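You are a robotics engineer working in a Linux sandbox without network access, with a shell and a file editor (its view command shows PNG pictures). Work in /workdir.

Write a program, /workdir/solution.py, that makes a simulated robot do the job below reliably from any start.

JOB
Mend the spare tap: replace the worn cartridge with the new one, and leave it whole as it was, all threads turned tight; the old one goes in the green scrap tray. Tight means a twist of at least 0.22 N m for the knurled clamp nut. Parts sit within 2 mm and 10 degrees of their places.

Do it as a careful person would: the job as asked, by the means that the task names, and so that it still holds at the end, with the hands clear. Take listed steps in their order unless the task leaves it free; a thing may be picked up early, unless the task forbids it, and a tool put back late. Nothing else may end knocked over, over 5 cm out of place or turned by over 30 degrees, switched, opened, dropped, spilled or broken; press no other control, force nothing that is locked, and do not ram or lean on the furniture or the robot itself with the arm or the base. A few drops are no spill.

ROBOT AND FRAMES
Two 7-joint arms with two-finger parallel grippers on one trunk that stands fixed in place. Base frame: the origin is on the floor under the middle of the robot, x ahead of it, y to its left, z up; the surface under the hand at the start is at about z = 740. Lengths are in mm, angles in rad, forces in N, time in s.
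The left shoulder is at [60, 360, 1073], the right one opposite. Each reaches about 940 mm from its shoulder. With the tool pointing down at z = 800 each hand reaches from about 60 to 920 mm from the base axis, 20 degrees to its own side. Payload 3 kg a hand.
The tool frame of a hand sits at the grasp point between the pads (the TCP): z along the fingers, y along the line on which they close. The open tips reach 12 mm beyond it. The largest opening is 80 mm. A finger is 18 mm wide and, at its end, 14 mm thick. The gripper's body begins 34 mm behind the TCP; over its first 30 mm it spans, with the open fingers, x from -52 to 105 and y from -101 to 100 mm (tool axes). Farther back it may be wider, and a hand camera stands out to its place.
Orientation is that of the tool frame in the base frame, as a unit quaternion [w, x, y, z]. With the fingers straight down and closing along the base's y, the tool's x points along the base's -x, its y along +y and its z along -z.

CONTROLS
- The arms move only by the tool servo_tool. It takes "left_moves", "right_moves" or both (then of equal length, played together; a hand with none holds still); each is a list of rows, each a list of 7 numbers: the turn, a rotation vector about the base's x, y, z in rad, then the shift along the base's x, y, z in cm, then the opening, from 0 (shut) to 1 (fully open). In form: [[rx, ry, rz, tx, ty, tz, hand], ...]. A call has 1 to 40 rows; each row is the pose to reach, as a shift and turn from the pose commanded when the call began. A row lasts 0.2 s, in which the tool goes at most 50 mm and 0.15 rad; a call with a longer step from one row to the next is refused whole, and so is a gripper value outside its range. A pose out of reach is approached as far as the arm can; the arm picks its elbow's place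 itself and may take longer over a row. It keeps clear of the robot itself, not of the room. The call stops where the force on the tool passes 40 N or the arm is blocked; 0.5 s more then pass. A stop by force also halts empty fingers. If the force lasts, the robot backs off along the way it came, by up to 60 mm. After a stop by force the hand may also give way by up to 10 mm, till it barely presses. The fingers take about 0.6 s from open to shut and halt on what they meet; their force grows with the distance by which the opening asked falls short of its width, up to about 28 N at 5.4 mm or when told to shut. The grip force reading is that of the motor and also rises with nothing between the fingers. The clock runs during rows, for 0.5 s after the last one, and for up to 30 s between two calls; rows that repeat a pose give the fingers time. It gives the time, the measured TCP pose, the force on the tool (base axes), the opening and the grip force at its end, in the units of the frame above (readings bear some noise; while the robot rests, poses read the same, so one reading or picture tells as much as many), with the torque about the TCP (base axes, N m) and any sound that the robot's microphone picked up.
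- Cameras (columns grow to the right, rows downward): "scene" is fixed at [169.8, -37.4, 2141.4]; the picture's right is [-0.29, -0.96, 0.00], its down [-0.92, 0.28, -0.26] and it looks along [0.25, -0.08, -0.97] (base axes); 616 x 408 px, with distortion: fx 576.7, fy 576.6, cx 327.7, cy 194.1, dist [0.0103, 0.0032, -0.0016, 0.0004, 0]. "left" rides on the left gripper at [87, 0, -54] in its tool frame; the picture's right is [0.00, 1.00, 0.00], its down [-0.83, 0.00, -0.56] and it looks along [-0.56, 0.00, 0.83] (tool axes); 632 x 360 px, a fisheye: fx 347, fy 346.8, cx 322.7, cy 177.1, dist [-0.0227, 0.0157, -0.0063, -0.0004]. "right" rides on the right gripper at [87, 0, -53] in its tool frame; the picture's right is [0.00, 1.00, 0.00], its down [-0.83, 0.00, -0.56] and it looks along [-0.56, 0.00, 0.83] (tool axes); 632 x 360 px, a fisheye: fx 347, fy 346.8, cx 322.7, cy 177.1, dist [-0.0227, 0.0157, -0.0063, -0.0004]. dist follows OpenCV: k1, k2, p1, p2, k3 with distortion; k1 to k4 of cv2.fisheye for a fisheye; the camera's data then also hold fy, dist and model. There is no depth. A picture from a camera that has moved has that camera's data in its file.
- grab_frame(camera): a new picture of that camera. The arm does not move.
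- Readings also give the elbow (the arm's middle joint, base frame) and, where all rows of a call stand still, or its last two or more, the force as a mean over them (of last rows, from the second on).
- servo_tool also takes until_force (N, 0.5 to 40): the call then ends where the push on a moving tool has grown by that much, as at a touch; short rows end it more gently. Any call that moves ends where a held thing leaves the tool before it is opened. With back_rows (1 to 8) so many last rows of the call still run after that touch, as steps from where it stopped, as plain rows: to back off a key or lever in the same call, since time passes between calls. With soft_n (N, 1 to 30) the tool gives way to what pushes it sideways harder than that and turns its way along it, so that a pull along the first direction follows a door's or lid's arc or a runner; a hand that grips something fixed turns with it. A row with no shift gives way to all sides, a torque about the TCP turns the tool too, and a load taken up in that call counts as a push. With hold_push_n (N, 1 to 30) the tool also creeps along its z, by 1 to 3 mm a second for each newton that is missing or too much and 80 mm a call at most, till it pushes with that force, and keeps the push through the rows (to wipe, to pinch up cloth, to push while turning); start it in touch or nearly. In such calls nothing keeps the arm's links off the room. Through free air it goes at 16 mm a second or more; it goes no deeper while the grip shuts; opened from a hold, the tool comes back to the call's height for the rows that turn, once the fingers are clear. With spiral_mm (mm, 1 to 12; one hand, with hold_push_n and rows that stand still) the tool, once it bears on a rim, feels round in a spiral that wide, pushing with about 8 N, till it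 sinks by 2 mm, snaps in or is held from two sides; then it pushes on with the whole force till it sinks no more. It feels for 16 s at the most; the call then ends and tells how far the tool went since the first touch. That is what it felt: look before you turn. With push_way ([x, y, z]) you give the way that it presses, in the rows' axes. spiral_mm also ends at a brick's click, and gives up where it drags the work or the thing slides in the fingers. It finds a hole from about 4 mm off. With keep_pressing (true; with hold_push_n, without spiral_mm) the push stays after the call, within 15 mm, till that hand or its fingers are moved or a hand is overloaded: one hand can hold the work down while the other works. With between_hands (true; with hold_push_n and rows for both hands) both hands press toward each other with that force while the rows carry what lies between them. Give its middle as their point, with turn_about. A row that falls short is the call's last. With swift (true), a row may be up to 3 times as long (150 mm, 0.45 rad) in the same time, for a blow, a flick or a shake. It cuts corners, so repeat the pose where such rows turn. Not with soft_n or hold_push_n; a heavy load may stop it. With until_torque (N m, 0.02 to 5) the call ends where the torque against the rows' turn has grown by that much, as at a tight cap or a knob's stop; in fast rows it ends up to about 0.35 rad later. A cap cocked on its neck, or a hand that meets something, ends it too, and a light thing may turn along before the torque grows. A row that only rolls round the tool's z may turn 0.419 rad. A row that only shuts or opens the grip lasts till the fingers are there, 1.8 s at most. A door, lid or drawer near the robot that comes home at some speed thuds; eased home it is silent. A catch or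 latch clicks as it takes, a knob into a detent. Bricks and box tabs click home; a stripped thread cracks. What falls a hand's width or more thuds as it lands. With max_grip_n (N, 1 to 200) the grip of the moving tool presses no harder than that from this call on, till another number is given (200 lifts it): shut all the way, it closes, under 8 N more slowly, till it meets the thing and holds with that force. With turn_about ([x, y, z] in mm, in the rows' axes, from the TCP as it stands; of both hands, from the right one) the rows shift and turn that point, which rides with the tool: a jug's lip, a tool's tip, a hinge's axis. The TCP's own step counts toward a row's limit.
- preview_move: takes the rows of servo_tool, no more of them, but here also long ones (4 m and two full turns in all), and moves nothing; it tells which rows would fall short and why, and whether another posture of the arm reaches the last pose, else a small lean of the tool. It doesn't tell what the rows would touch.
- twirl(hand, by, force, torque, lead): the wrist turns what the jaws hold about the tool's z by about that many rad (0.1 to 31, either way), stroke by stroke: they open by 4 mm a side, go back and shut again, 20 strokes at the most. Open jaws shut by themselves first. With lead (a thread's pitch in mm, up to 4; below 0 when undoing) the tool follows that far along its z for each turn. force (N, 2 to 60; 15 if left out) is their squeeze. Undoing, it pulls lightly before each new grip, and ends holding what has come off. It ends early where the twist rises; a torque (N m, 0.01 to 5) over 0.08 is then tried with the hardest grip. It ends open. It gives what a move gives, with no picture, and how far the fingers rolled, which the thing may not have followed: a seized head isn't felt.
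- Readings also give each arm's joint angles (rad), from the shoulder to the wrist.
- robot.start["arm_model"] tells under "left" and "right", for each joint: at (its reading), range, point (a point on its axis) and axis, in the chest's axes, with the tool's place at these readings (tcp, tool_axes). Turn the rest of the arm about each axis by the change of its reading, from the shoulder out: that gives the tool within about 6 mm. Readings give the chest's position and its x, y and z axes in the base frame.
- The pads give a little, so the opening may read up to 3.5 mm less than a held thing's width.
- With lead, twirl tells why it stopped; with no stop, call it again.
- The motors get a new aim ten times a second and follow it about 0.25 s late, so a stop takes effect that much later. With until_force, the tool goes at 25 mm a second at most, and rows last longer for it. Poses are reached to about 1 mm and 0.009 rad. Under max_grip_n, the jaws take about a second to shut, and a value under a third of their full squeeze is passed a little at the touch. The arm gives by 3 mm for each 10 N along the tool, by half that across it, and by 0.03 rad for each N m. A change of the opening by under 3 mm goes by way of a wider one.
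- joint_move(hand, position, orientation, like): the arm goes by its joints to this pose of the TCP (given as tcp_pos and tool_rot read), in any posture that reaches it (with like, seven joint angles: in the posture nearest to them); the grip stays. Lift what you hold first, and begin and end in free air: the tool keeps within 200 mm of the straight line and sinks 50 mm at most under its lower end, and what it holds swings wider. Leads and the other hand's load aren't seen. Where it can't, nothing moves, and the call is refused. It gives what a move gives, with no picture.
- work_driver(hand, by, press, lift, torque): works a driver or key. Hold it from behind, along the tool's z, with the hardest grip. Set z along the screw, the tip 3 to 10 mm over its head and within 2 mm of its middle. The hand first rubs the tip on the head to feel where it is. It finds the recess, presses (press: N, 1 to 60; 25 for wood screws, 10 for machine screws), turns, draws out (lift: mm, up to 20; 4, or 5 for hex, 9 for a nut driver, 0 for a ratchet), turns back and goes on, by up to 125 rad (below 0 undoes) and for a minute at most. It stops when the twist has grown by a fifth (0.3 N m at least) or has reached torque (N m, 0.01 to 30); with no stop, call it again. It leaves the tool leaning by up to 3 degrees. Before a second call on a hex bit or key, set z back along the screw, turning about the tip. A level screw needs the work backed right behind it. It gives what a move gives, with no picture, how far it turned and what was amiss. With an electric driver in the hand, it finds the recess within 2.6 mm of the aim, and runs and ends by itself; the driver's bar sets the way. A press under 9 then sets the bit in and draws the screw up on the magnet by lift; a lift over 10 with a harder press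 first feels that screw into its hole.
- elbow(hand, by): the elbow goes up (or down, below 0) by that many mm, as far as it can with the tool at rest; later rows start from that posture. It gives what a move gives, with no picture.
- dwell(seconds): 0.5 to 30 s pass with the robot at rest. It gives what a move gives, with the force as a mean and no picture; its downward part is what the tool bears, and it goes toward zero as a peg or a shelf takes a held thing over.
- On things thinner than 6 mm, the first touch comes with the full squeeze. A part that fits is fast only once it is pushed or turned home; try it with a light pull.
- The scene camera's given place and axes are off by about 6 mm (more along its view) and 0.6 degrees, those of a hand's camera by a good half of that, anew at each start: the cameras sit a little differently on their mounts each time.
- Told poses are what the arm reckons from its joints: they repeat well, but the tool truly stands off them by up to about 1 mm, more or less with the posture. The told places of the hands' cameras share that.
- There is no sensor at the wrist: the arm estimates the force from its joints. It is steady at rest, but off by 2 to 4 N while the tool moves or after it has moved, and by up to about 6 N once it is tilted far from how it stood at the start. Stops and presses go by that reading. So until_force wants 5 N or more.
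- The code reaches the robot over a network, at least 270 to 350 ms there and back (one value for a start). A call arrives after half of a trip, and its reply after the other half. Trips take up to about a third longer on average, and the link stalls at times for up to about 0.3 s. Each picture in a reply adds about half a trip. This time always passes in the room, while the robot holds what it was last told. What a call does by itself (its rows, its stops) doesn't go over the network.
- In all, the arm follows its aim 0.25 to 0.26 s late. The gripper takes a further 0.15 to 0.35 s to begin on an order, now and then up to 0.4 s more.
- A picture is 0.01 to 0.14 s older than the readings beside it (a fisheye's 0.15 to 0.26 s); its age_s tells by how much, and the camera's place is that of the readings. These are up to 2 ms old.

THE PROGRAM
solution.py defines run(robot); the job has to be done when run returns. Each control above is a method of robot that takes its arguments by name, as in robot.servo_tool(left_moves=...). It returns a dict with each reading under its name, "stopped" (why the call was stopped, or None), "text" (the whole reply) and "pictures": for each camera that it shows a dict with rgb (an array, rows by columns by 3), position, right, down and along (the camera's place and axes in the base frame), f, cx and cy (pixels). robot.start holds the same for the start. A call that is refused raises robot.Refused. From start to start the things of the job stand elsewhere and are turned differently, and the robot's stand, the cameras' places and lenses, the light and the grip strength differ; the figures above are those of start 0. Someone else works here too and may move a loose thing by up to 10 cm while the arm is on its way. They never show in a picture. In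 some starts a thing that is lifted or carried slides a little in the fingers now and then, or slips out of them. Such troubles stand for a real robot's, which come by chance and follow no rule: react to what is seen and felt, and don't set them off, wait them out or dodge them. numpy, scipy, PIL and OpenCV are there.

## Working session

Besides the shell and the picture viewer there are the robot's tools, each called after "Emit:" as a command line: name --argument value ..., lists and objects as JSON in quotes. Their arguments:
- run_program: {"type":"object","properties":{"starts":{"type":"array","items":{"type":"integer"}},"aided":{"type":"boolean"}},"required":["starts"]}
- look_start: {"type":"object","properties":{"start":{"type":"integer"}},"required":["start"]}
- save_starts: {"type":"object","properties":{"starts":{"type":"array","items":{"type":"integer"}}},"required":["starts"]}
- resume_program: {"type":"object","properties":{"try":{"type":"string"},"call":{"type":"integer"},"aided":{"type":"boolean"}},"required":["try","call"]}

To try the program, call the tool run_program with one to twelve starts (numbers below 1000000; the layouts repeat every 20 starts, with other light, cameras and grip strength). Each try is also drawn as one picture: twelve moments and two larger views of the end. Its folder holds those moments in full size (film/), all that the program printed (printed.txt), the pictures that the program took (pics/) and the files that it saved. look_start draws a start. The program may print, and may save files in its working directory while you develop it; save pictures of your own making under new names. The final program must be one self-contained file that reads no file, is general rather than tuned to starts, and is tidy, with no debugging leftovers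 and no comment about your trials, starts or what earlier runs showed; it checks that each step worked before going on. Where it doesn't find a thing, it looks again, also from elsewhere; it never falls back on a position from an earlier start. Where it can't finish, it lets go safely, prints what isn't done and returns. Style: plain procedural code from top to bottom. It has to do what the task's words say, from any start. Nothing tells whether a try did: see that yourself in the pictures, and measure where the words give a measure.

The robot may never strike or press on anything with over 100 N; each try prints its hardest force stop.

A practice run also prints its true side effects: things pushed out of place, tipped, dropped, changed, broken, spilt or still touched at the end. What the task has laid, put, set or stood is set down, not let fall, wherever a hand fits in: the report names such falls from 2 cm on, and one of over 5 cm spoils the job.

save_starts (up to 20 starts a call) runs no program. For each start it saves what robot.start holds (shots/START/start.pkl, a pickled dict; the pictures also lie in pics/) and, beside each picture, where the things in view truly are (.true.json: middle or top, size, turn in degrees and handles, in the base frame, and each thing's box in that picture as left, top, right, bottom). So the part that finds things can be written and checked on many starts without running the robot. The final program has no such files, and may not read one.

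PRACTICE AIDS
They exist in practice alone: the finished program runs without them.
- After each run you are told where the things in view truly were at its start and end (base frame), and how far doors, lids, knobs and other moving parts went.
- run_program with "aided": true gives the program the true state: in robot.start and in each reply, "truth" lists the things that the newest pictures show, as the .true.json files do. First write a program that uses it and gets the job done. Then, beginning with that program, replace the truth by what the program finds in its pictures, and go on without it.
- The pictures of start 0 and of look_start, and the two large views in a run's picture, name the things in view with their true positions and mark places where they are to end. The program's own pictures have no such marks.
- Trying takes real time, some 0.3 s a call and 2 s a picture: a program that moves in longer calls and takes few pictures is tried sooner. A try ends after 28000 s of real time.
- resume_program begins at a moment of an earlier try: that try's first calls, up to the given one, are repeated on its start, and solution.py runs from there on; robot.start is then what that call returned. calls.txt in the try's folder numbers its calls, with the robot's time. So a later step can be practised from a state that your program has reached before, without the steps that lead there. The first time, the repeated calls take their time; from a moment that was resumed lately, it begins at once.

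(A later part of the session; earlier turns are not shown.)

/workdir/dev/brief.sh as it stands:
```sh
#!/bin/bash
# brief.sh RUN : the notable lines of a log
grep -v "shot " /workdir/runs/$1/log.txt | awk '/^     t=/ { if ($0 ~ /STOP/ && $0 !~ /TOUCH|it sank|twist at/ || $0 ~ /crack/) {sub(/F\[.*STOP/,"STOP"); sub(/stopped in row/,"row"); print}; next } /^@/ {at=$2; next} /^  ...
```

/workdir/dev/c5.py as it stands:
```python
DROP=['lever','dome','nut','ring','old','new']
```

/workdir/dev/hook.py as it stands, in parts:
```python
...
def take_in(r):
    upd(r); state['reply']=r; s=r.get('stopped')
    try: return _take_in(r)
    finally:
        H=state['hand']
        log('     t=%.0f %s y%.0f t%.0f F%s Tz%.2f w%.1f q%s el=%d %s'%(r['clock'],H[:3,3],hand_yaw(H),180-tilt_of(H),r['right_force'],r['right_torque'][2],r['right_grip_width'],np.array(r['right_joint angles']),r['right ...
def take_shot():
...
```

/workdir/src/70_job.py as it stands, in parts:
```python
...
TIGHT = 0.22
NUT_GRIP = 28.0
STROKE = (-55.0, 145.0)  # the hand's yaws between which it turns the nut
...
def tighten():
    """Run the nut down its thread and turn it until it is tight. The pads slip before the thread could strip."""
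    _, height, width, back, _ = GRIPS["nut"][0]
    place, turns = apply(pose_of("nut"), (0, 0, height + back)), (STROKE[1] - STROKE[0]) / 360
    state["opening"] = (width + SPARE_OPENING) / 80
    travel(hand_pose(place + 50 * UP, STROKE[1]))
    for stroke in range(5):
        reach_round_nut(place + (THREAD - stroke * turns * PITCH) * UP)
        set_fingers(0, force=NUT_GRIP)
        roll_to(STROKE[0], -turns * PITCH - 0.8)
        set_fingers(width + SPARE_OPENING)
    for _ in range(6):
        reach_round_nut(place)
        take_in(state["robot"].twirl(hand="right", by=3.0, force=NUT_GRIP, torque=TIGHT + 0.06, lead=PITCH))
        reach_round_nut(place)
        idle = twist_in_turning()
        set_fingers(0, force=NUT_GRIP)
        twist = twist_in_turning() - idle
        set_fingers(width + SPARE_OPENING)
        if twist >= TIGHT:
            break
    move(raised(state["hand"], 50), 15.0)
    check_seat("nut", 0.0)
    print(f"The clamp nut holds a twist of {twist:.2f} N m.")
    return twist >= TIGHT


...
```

```bash
cd /workdir; grep -h "N6(" runs/*/printed.txt | cut -c1-600; for s in 15 17 18 19 30 31; do echo == $s; grep -A19 "twist at the wrist" runs/030_start$s/log.txt | grep "t=" | sed 's/.*Tz//; s/ w.*//' | tr '\n' ' '; echo; dev/brief.sh 030_start$s 150; done
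```

```text
start -4 | N6(4): yaw -94 T -0.05 free -0.02 | N6(6): yaw -107 T 0.00 free -0.07 | N10(11): yaw -110 T 0.04 free -0.02 | N14(15): yaw -111 T 0.01 free -0.02 | N18(18): yaw -113 T 0.08 free -0.06 | N22(23): yaw -114 T 0.18 free -0.02 | N26(25): yaw -115 T 0.14 free -0.02 | N200(39): yaw -121 T 0.41 free -0.06 | N200(40): yaw -122 T 0.47 free -0.09
start -90 | N6(8): yaw -92 T 0.06 free -0.03 | N6(6): yaw -93 T 0.03 free 0.01 | N10(13): yaw -94 T 0.05 free -0.02 | N14(15): yaw -95 T 0.08 free -0.01 | N18(18): yaw -96 T 0.09 free 0.03 | N22(21): yaw -97 T 0.15 free 0.03 | N26(24): yaw -98 T 0.27 free -0.04 | N200(40): yaw -102 T 0.40 free 0.00 | N200(41): yaw -103 T 0.40 free -0.01
== 15
-0.23 -0.07 -0.26 -0.42 -0.36 -0.30 -0.40 -0.15 -0.22 -0.16 0.10 -0.30 0.02 0.11 0.28 -0.08 -0.37 -0.45 
 !! pick lever it slipped out of the fingers (@234)
 examine lever 0.58 q=0.58 c=[569.1 32.6 751.4] yaw 67.1 tilt 0.7 TRUE lever(c=[569, 33, 752] yaw -23 tilt 0) 17.1s
== 17
-0.01 0.02 -0.01 0.02 0.02 -0.08 0.06 -0.07 -0.05 -0.08 0.53 0.26 0.27 0.05 0.19 0.27 -0.07 -0.10 
== 18
0.11 0.00 -0.09 0.07 0.02 0.04 0.00 0.04 0.04 0.04 0.21 0.29 0.44 0.12 0.52 0.62 0.17 -0.01 
== 19
-0.11 -0.05 -0.14 -0.27 -0.17 -0.13 -0.22 -0.11 -0.18 -0.08 0.09 -0.19 0.27 0.18 0.17 0.05 -0.33 -0.26 
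 t=72 [ 558.9 -186.8 933.1] y30 t0 STOP row 14: the held thing left the tool 
 !! pick dome it slipped out of the fingers (@28)
 examine dome 0.56 q=0.56 c=[ 559.3 -187.3 867.6] yaw -0 tilt 0.7 TRUE dome(c=[560, -187, 868] yaw -88 tilt 0) 1.4s
 check_grasp nut False q=0.67 c=[558.8 71.9 783.5] yaw 104.7 tilt 1 TRUE nut(c=[560, 72, 784] yaw -66 tilt 0) 
 !! set_down nut it slid in the fingers (@55)
== 30
-0.12 0.08 0.09 -0.02 -0.05 0.01 -0.12 0.01 -0.06 -0.02 0.28 0.27 0.33 0.14 0.21 0.35 -0.15 -0.05 
 examine ring 0.74 q=0.74 c=[ 414.6 -364.4 743.2] yaw -0 tilt 0.7 TRUE ring(c=[415, -364, 744] yaw -71 tilt 0) 1.5s
 confirm ring False q=0.73 c=[ 414.7 -364.5 743.2] yaw -174.2 tilt 179.4 TRUE ring(c=[415, -364, 744] yaw -71 tilt 0) 1.5s
 plan_grasp ring None 0.1s
 plan_grasp ring cost 1007.6 hand [ 415.4 -362. 754.7] y75 lean 20 fall 0 0.6s
== 31
0.02 -0.01 -0.02 -0.01 0.00 -0.17 0.12 0.18 -0.03 0.13 0.16 0.07 0.37 0.11 0.36 0.52 -0.01 -0.15 
```

```bash
cd /workdir && sed -i 's/^NUT_GRIP = 28.0/NUT_GRIP = 34.0/; s/torque=TIGHT + 0.06/torque=TIGHT + 0.1/' src/70_job.py && sed -i "s/Tz%.2f w%.1f q%s/Tz%.2f w%.1f g%.0f q%s/; s/r\['right_grip_width'\],np.array/r['right_grip_width'],r['right_grasp_force'],np.array/" dev/hook.py && dev/build.sh dev/hook.py dev/c5.py
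```

```text
1853 solution.py
```

Emit:
run_program --starts '[32,35,36,38,39]' --aided true

```text
start 32: the program ran to its end; ended at 622 s after 303 calls; force stops 0; side effects: tp worn was dropped, not set down; picture: runs/031_start32/film.png
truly, at the start (base frame, mm): new cartridge middle [649.0, -181.0, 779.0], turned -128.0 degrees; spare tap lever middle [476.0, -187.0, 902.0], turned -90.0 degrees; brass dome middle [510.0, -187.0, 869.0], turned -90.0 degrees; green scrap tray top [465.0, -22.0, 744.0], turned -90.0 degrees; tap leaflet middle [770.0, -286.0, 888.0], turned -93.0 degrees; spare tap body middle [510.0, -225.0, 808.0], turned -90.0 degrees; blue jet middle [475.0, 158.0, 757.0], turned -90.0 degrees; knurled hub nut middle [565.0, 128.0, 749.0], turned -90.0 degrees; blue jet middle [435.0, 158.0, 757.0], turned -90.0 degrees; white jet middle [475.0, 203.0, 757.0], turned -90.0 degrees; salt strainer middle [565.0, 198.0, 756.0], turned -90.0 degrees; salt cap middle [655.0, 178.0, 756.0], turned -90.0 degrees; white jet middle [435.0, 203.0, 757.0], turned -90.0 degrees; green scrap tray middle [465.0, -22.0, 754.0], turned -90.0 degrees; white jet middle [475.0, 248.0, 757.0], turned -90.0 degrees; jet holder middle [455.0, 203.0, 747.0], turned -90.0 degrees
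truly, at the end (base frame, mm): new cartridge middle [509.0, -186.0, 868.0], turned -90.0 degrees; spare tap lever middle [476.0, -187.0, 902.0], turned -90.0 degrees; brass dome middle [510.0, -187.0, 869.0], turned -177.0 degrees; worn cartridge middle [464.0, -23.0, 783.0], turned -60.0 degrees; green scrap tray top [465.0, -22.0, 744.0], turned -90.0 degrees; green scrap tray middle [465.0, -22.0, 754.0], turned -90.0 degrees; spare tap body middle [510.0, -225.0, 808.0], turned -90.0 degrees; blue jet middle [475.0, 158.0, 757.0], turned -90.0 degrees; blue jet middle [435.0, 158.0, 757.0], turned -90.0 degrees; knurled hub nut middle [565.0, 128.0, 749.0], turned -90.0 degrees; white jet middle [475.0, 203.0, 757.0], turned -90.0 degrees; white jet middle [435.0, 203.0, 757.0], turned -90.0 degrees; jet holder middle [455.0, 203.0, 747.0], turned -90.0 degrees; salt strainer middle [565.0, 198.0, 756.0], turned -90.0 degrees; salt cap middle [655.0, 178.0, 756.0], turned -90.0 degrees; white jet middle [475.0, 248.0, 757.0], turned -90.0 degrees
dome: injected drop
nut: injected drop
ring: injected drop
old: injected drop
nut: it slipped out of the fingers
The clamp nut holds a twist of 0.44 N m.
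lever: injected drop
The tap is mended.

start 35: the program ran to its end; ended at 503 s after 236 calls; force stops 10, the hardest at 40 N; side effects: none; picture: runs/031_start35/film.png
truly, at the start (base frame, mm): new cartridge middle [505.0, -156.0, 779.0], turned -176.0 degrees; spare tap lever middle [576.0, -187.0, 902.0], turned -90.0 degrees; brass dome middle [610.0, -187.0, 869.0], turned -90.0 degrees; green scrap tray top [692.0, -25.0, 744.0], turned -28.0 degrees; spare tap body middle [610.0, -225.0, 808.0], turned -90.0 degrees
truly, at the end (base frame, mm): new cartridge middle [493.0, -162.0, 779.0], turned 178.0 degrees; spare tap lever middle [567.0, 11.0, 752.0], turned -40.0 degrees; knurled clamp nut middle [563.0, -232.0, 868.0], turned 72.0 degrees; brass dome middle [610.0, -406.0, 761.0], turned -70.0 degrees; worn cartridge middle [563.0, -232.0, 868.0], turned -38.0 degrees; green scrap tray top [692.0, -25.0, 744.0], turned -28.0 degrees; tap leaflet middle [849.0, -219.0, 888.0], turned -92.0 degrees; spare tap body middle [594.0, -255.0, 808.0], turned -37.0 degrees
nut: injected drop
nut: it slipped out of the fingers
nut: the arm did not get through
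nut: the arm did not get through
Could not unscrew the clamp nut: there is no room to grip it.
Not done: unscrew the clamp nut; take off the thrust ring; put the worn cartridge in the tray; put in the new cartridge; put back the thrust ring; screw the clamp nut tight; put back the dome; put back the lever; see that the worn cartridge is still in the tray

start 36: the program ran to its end; ended at 1781 s after 919 calls; force stops 0; side effects: none; picture: runs/031_start36/film.png
truly, at the start (base frame, mm): new cartridge middle [634.0, -100.0, 779.0], turned 77.0 degrees; spare tap lever middle [476.0, -287.0, 902.0], turned -90.0 degrees; brass dome middle [510.0, -287.0, 869.0], turned -90.0 degrees; green scrap tray top [465.0, -122.0, 744.0], turned -90.0 degrees; blue jet middle [475.0, 58.0, 757.0], turned -90.0 degrees; blue jet middle [435.0, 58.0, 757.0], turned -90.0 degrees; white jet middle [475.0, 103.0, 757.0], turned -90.0 degrees; white jet middle [435.0, 103.0, 757.0], turned -90.0 degrees; knurled hub nut middle [565.0, 28.0, 749.0], turned -90.0 degrees; jet holder middle [455.0, 103.0, 747.0], turned -90.0 degrees; white jet middle [475.0, 148.0, 757.0], turned -90.0 degrees; white jet middle [435.0, 148.0, 757.0], turned -90.0 degrees; salt strainer middle [565.0, 98.0, 756.0], turned -90.0 degrees; green scrap tray middle [465.0, -122.0, 754.0], turned -90.0 degrees; salt cap middle [655.0, 78.0, 756.0], turned -90.0 degrees; pump impeller middle [565.0, 178.0, 754.0], turned -90.0 degrees
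truly, at the end (base frame, mm): new cartridge middle [634.0, -100.0, 779.0], turned 77.0 degrees; spare tap lever middle [489.0, -509.0, 749.0], turned 140.0 degrees; brass dome middle [510.0, -287.0, 869.0], turned -90.0 degrees; worn cartridge middle [510.0, -287.0, 868.0], turned -90.0 degrees; green scrap tray top [465.0, -122.0, 744.0], turned -90.0 degrees; tap leaflet middle [731.0, -355.0, 888.0], turned -104.0 degrees; spare tap body middle [510.0, -325.0, 808.0], turned -90.0 degrees
lever: injected drop
Could not take off the lever: it did not work in many tries.
Not done: take off the lever; take off the dome; unscrew the clamp nut; take off the thrust ring; put the worn cartridge in the tray; put in the new cartridge; put back the thrust ring; screw the clamp nut tight; put back the dome; put back the lever; see that the worn cartridge is still in the tray

start 38: the program ran to its end; ended at 638 s after 309 calls; force stops 0; side effects: tp worn was dropped, not set down; picture: runs/031_start38/film.png
truly, at the start (base frame, mm): new cartridge middle [577.0, 7.0, 779.0], turned -108.0 degrees; spare tap lever middle [426.0, -187.0, 902.0], turned -90.0 degrees; brass dome middle [460.0, -187.0, 869.0], turned -90.0 degrees; green scrap tray top [449.0, 9.0, 744.0], turned 70.0 degrees; tap leaflet middle [652.0, -273.0, 888.0], turned -101.0 degrees; blue jet middle [385.0, 158.0, 757.0], turned -90.0 degrees; green scrap tray middle [449.0, 9.0, 754.0], turned 70.0 degrees; blue jet middle [425.0, 158.0, 757.0], turned -90.0 degrees; white jet middle [385.0, 203.0, 757.0], turned -90.0 degrees; white jet middle [425.0, 203.0, 757.0], turned -90.0 degrees; spare tap body middle [460.0, -225.0, 808.0], turned -90.0 degrees;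 jet holder middle [405.0, 203.0, 747.0], turned -90.0 degrees; knurled hub nut middle [515.0, 128.0, 749.0], turned -90.0 degrees; white jet middle [385.0, 248.0, 757.0], turned -90.0 degrees; white jet middle [425.0, 248.0, 757.0], turned -90.0 degrees
truly, at the end (base frame, mm): new cartridge middle [460.0, -186.0, 868.0], turned -90.0 degrees; spare tap lever middle [426.0, -187.0, 902.0], turned -90.0 degrees; brass dome middle [460.0, -187.0, 869.0], turned -86.0 degrees; worn cartridge middle [468.0, 6.0, 761.0], turned -20.0 degrees; green scrap tray top [449.0, 9.0, 744.0], turned 70.0 degrees; green scrap tray middle [449.0, 9.0, 754.0], turned 70.0 degrees; blue jet middle [425.0, 158.0, 757.0], turned -90.0 degrees; knurled hub nut middle [515.0, 128.0, 749.0], turned -90.0 degrees; blue jet middle [385.0, 158.0, 757.0], turned -90.0 degrees; white jet middle [425.0, 203.0, 757.0], turned -90.0 degrees; white jet middle [385.0, 203.0, 757.0], turned -90.0 degrees; spare tap body middle [460.0, -225.0, 808.0], turned -90.0 degrees; salt strainer middle [515.0, 198.0, 756.0], turned -90.0 degrees; jet holder middle [405.0, 203.0, 747.0], turned -90.0 degrees; salt cap middle [605.0, 178.0, 756.0], turned -90.0 degrees; white jet middle [425.0, 248.0, 757.0], turned -90.0 degrees
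lever: injected drop
dome: injected drop
ring: injected drop
old: injected drop
new: injected drop
nut: injected drop
The clamp nut holds a twist of 0.28 N m.
The tap is mended.

start 39: the program ran to its end; ended at 1039 s after 302 calls; force stops 0; side effects: tp lever on the floor; picture: runs/031_start39/film.png
truly, at the start (base frame, mm): new cartridge middle [633.0, -34.0, 779.0], turned 88.0 degrees; spare tap lever middle [526.0, -187.0, 902.0], turned -90.0 degrees; brass dome middle [560.0, -187.0, 869.0], turned -90.0 degrees; green scrap tray top [515.0, -22.0, 744.0], turned -90.0 degrees; tap leaflet middle [725.0, -305.0, 888.0], turned -95.0 degrees; spare tap body middle [560.0, -225.0, 808.0], turned -90.0 degrees; blue jet middle [525.0, 158.0, 757.0], turned -90.0 degrees; knurled hub nut middle [615.0, 128.0, 749.0], turned -90.0 degrees; blue jet middle [485.0, 158.0, 757.0], turned -90.0 degrees; white jet middle [525.0, 203.0, 757.0], turned -90.0 degrees; salt cap middle [705.0, 178.0, 756.0], turned -90.0 degrees; salt strainer middle [615.0, 198.0, 756.0], turned -90.0 degrees; white jet middle [485.0, 203.0, 757.0], turned -90.0 degrees; green scrap tray middle [515.0, -22.0, 754.0], turned -90.0 degrees; white jet middle [525.0, 248.0, 757.0], turned -90.0 degrees; jet holder middle [505.0, 203.0, 747.0], turned -90.0 degrees
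truly, at the end (base frame, mm): new cartridge middle [633.0, -34.0, 779.0], turned 88.0 degrees; spare tap lever middle [418.0, 64.0, 12.0], turned -30.0 degrees; brass dome middle [560.0, -187.0, 869.0], turned -90.0 degrees; worn cartridge middle [560.0, -187.0, 868.0], turned -90.0 degrees; green scrap tray top [515.0, -22.0, 744.0], turned -90.0 degrees; spare tap body middle [560.0, -225.0, 808.0], turned -90.0 degrees; green scrap tray middle [515.0, -22.0, 754.0], turned -90.0 degrees; tap leaflet middle [725.0, -305.0, 888.0], turned -95.0 degrees; blue jet middle [485.0, 158.0, 757.0], turned -90.0 degrees; blue jet middle [525.0, 158.0, 757.0], turned -90.0 degrees
lever: injected drop
lever: the arm did not get through
lever: the arm did not get through
lever: the arm did not get through
lever: the arm did not get through
lever: the arm did not get through
lever: the arm did not get through
lever: the arm did not get through
lever: the arm did not get through
Could not take off the lever: the lever was not found.
Not done: take off the lever; take off the dome; unscrew the clamp nut; take off the thrust ring; put the worn cartridge in the tray; put in the new cartridge; put back the thrust ring; screw the clamp nut tight; put back the dome; put back the lever; see that the worn cartridge is still in the tray
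```

```bash
cd /workdir; echo == 35; grep -A45 "DROP nut" runs/031_start35/log.txt | grep -v "shot \|search" | sed 's/q\[.*el=[-0-9]*//; s/  */ /g; s/\.0//g' | cut -c1-170
```

```text
== 35
 ** DROP nut at [ 609.3 -187.2 916.3]
 !! pick nut injected drop
@ 79 take_off nut
 t=161 [ 609.3 -187.1 981.8] y145 t0 F[-1.7, 1.9, -0.7] Tz-09 w79.9 g0 
 t=165 [ 585.4 -193.6 981.1] y15 t0 F[-2.5, 0.5, 0.2] Tz01 w79.9 g0 
 t=169 [ 609.4 -212. 981.5] y90 t0 F[-2.5, 0.3, -2] Tz01 w79.9 g0 
 examine nut 0.73 q=0.73 c=[ 609.7 -186.9 866.6] yaw -0.2 tilt 0.4 TRUE nut(c=[610, -187, 868] yaw 31 tilt 0) 1.1s
# pick nut
 plan_grasp nut cost 0.3 hand [ 609.7 -187.3 876.7] y30 lean 0 fall 0 0.1s
 t=173 [ 609.7 -188. 981.5] y30 t0 F[-1.3, -1.1, 1.3] Tz0.24 w62.9 g0 
 t=174 [ 609.6 -186.8 921.7] y30 t0 F[-3.9, -3, -0.3] Tz07 w62.9 g0 
 confirm body True q=0.45 c=[ 609.4 -225.3 807.7] yaw -0.1 tilt 0 TRUE body(c=[610, -225, 808] yaw -90 tilt 0) 
 t=177 [ 610.4 -187.2 921.7] y-55 t0 F[-3, 0.7, -0.3] Tz-01 w62.9 g0 
 t=180 [ 609.2 -187.3 876.8] y-55 t0 F[-3.1, 0, -0.6] Tz07 w62.9 g0 
 t=182 [ 609.7 -186.8 876.8] y-55 t0 F[-0.9, 0.9, -0.1] Tz-03 w49.7 g29 
# unscrew 
 t=185 [ 605.8 -185.9 877.9] y117 t0 F[-1.6, 2.6, -1.3] Tz07 w50.2 g29 STOP stopped in row 10: the force on the tool passed its limit at 40 N (the readings are from after
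 t=186 [ 605.8 -185.9 878. ] y117 t0 F[-1.2, 1.8, -1] Tz07 w63.1 g0 
 t=189 [ 606. -185.5 878.2] y-55 t0 F[-3.1, -0.6, -0.9] Tz-08 w63.1 g0 
 t=190 [ 610.1 -187.3 877.1] y-55 t0 F[-1.2, 0.3, 1.2] Tz02 w63.1 g0 
 t=192 [ 607.8 -188.5 876.9] y-55 t0 F[-10.3, -1.9, 4.1] Tz06 w49.4 g29 
 t=193 [ 607. -188.1 877.2] y-45 t0 F[-3.2, 1, 1.6] Tz0.14 w49.9 g29 STOP stopped in row 2: the force on the tool passed its limit at 40 N (the readings are from after th
 t=195 [ 607. -188.1 877.1] y-45 t0 F[-3.2, 1.7, -0.1] Tz0.14 w62.9 g0 
 t=197 [ 607.2 -188.4 877. ] y-55 t0 F[-3.3, -0.6, 0.6] Tz-07 w62.9 g0 
 t=198 [ 610.4 -186.5 878.3] y-55 t0 F[-2.8, 0.8, 1.3] Tz-04 w62.9 g0 
 t=200 [ 607.6 -188.2 877.3] y-55 t0 F[-3.7, -3.4, 0.6] Tz0.13 w49.2 g29 
 t=203 [ 607.3 -188.3 879.2] y144 t1 F[-13.4, -4.1, 2] Tz-0.39 w50.2 g29 
 t=205 [ 607.3 -188.3 879.3] y144 t1 F[-3.6, 2.7, 0.1] Tz04 w63.1 g0 
 t=208 [ 610.3 -186.1 878.9] y-54 t1 F[-3.9, 0.1, -1.2] Tz06 w63.1 g0 
 t=209 [ 609.6 -187.1 879.8] y-55 t0 F[-4.4, -0.7, 0.5] Tz0.12 w63.1 g0 
 t=211 [ 607.7 -188.5 879.5] y-55 t0 F[-8, -3.8, 2.6] Tz-0.18 w50.2 g29 
 t=214 [ 607.7 -188.3 880.4] y145 t0 F[-8.7, -6.4, 0.7] Tz-08 w49.9 g28 
 t=216 [ 607.7 -188.4 880.4] y145 t0 F[-2.5, 0.5, 0] Tz09 w63.8 g0 
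 t=219 [ 609.3 -187.2 880.2] y-55 t0 F[-1.7, 1, -0.5] Tz05 w63.8 g0 
 t=220 [ 610.3 -186.7 880.2] y-55 t0 F[-2.7, 1.6, -1.3] Tz0.16 w63.8 g0 
 t=223 [ 608.2 -188.2 879.5] y-55 t0 F[-5.9, -3.3, 0.9] Tz07 w50.2 g29 
 t=225 [ 606.3 -184.9 881.3] y101 t1 F[-2.5, -0.2, -0.2] Tz01 w49.9 g29 STOP stopped in row 9: the force on the tool passed its limit at 40 N (the readings are from after
 t=227 [ 606.3 -184.9 881.3] y101 t1 F[-0.6, -1.6, -0.8] Tz-04 w63.8 g0 
 t=229 [ 606.7 -184.8 881.2] y-55 t1 F[-2.1, -0.2, -0.8] Tz0.22 w63.8 g0 
 t=230 [ 609.9 -187.1 881.1] y-55 t0 F[-2.4, 0.1, 1] Tz-02 w63.8 g0 
 t=232 [ 607.1 -189. 881. ] y-55 t0 F[-12.6, -5, 2.2] Tz00 w49.9 g29 
 t=233 [ 608.8 -189.5 881.3] y-9 t1 F[-2.5, 0.2, 0.2] Tz0.21 w49.7 g28 STOP stopped in row 4: the force on the tool passed its limit at 40 N (the readings are from after 
```

```bash
cd /workdir && echo == 36; dev/brief.sh 031_start36 150 | grep -v "plan_grasp.*None" | head -24;  echo == 39; dev/brief.sh 031_start39 150 | head -14
```

```text
== 36
 ** DROP lever at [ 507.5 -361.7 939.1] (@13)
 !! set_down lever injected drop (@13)
 examine lever 0.38 q=0.38 c=[ 433.6 -310.2 769.3] yaw -48.8 tilt 102.8 TRUE lever(c=[434, -315, 769] yaw 66 tilt 127) 12.3s
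 examine lever 0.25 q=0.25 c=[ 392.6 -316.2 752.9] yaw -169.4 tilt 131.1 TRUE lever(c=[434, -315, 769] yaw 66 tilt 127) 14.7s
 examine lever 0.17 q=0.17 c=[559.5 61.7 753.4] yaw 87.9 tilt 130 TRUE lever(c=[434, -315, 769] yaw 66 tilt 127) 17s
 examine lever 0.16 q=0.16 c=[642.2 112.1 750.5] yaw 76.6 tilt 2.5 TRUE lever(c=[434, -315, 769] yaw 66 tilt 127) 15.4s
 plan_grasp lever cost 2005.8 hand [ 415. -312.6 763.7] y-6 lean 23 fall 0 0.9s
 examine lever 0.66 q=0.66 c=[ 494. -515.5 747.9] yaw 173 tilt 172 TRUE lever(c=[494, -515, 749] yaw 135 tilt 173) 3.3s
 confirm lever False q=0.35 c=[ 493.6 -515.8 751.6] yaw 45.3 tilt 3.2 TRUE lever(c=[494, -515, 749] yaw 135 tilt 173) 3.3s
 plan_grasp lever cost 3001.7 hand [ 490.4 -518.8 758.9] y45 lean 0 fall 0 0.4s
 confirm lever True q=0.34 c=[ 488.5 -511. 751.8] yaw -128.2 tilt 180 TRUE lever(c=[489, -510, 749] yaw 140 tilt 173) 
 plan_grasp lever cost 2024 hand [ 482.4 -515.4 762.7] y54 lean 25 fall 0.9 0.5s
 examine lever 0.67 q=0.67 c=[ 489. -510.3 747.7] yaw 177.9 tilt 172 TRUE lever(c=[489, -510, 749] yaw 140 tilt 173) 5s
 confirm lever False q=0.67 c=[ 489. -510.3 747.7] yaw 177.9 tilt 172 TRUE lever(c=[489, -510, 749] yaw 140 tilt 173) 5s
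 plan_grasp lever cost 3002 hand [ 485.7 -513.9 758.7] y50 lean 0 fall 0 0.4s
 confirm lever True q=0.34 c=[ 487.5 -510.6 751.8] yaw -128.2 tilt 180 TRUE lever(c=[487, -510, 749] yaw 140 tilt 173) 
 plan_grasp lever cost 2024 hand [ 481.4 -514.9 762.7] y54 lean 25 fall 0.9 0.6s
 examine lever 0.66 q=0.66 c=[ 488.2 -510.1 747.5] yaw -177.5 tilt 172 TRUE lever(c=[487, -510, 749] yaw 140 tilt 173) 5.6s
 confirm lever False q=0.60 c=[ 487.3 -510.6 754.2] yaw 49.9 tilt 7.1 TRUE lever(c=[487, -510, 749] yaw 140 tilt 173) 5.6s
 plan_grasp lever cost 3002 hand [ 484.9 -513.7 758.5] y50 lean 0 fall 0 0.5s
 confirm lever True q=0.35 c=[ 488.1 -510.9 751.8] yaw -128.6 tilt 180 TRUE lever(c=[488, -510, 749] yaw 140 tilt 173) 
 plan_grasp lever cost 2024 hand [ 482. -515.3 762.7] y53 lean 25 fall 0.9 0.5s
 examine lever 0.65 q=0.65 c=[ 488.7 -510.3 748. ] yaw 177.5 tilt 172.3 TRUE lever(c=[488, -510, 749] yaw 140 tilt 173) 5.7s
 confirm lever False q=0.65 c=[ 488.7 -510.3 748. ] yaw 177.5 tilt 172.3 TRUE lever(c=[488, -510, 749] yaw 140 tilt 173) 5.8s
== 39
 ** DROP lever at [ 549.9 -246. 940.3] (@13)
 !! set_down lever injected drop (@13)
 examine lever 03 q=03 c=[ 495.2 -248. 751.6] yaw 89.6 tilt 117.1 TRUE lever(c=[418, 64, 12] yaw -30 tilt 0) 6.6s
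 examine lever 0.13 q=0.13 c=[ 487.4 -187.3 779.6] yaw -94.9 tilt 83 TRUE lever(c=[418, 64, 12] yaw -30 tilt 0) 13.6s
 !! examine lever the arm did not get through (@21)
 !! locate lever the arm did not get through (@21)
 examine lever 01 q=01 c=[ 495.3 -247.7 751.8] yaw 88.1 tilt 118.5 TRUE lever(c=[418, 64, 12] yaw -30 tilt 0) 7.2s
 examine lever 0.14 q=0.14 c=[ 494.9 -177.9 783.8] yaw 90.1 tilt 76.6 TRUE lever(c=[418, 64, 12] yaw -30 tilt 0) 12.7s
 examine lever 0.13 q=0.13 c=[503.4 181.5 752.8] yaw -46.7 tilt 5.2 TRUE lever(c=[418, 64, 12] yaw -30 tilt 0) 15.4s
 !! examine lever the arm did not get through (@42)
 !! locate lever the arm did not get through (@42)
 examine lever 02 q=02 c=[ 495.2 -247.1 751.3] yaw 86.4 tilt 117.2 TRUE lever(c=[418, 64, 12] yaw -30 tilt 0) 7.1s
 examine lever 0.14 q=0.14 c=[ 495. -176.9 782.7] yaw 89.8 tilt 76.6 TRUE lever(c=[418, 64, 12] yaw -30 tilt 0) 13.9s
 examine lever 0.15 q=0.15 c=[493.6 190.3 753.8] yaw -101.9 tilt 4.7 TRUE lever(c=[418, 64, 12] yaw -30 tilt 0) 13.8s
```

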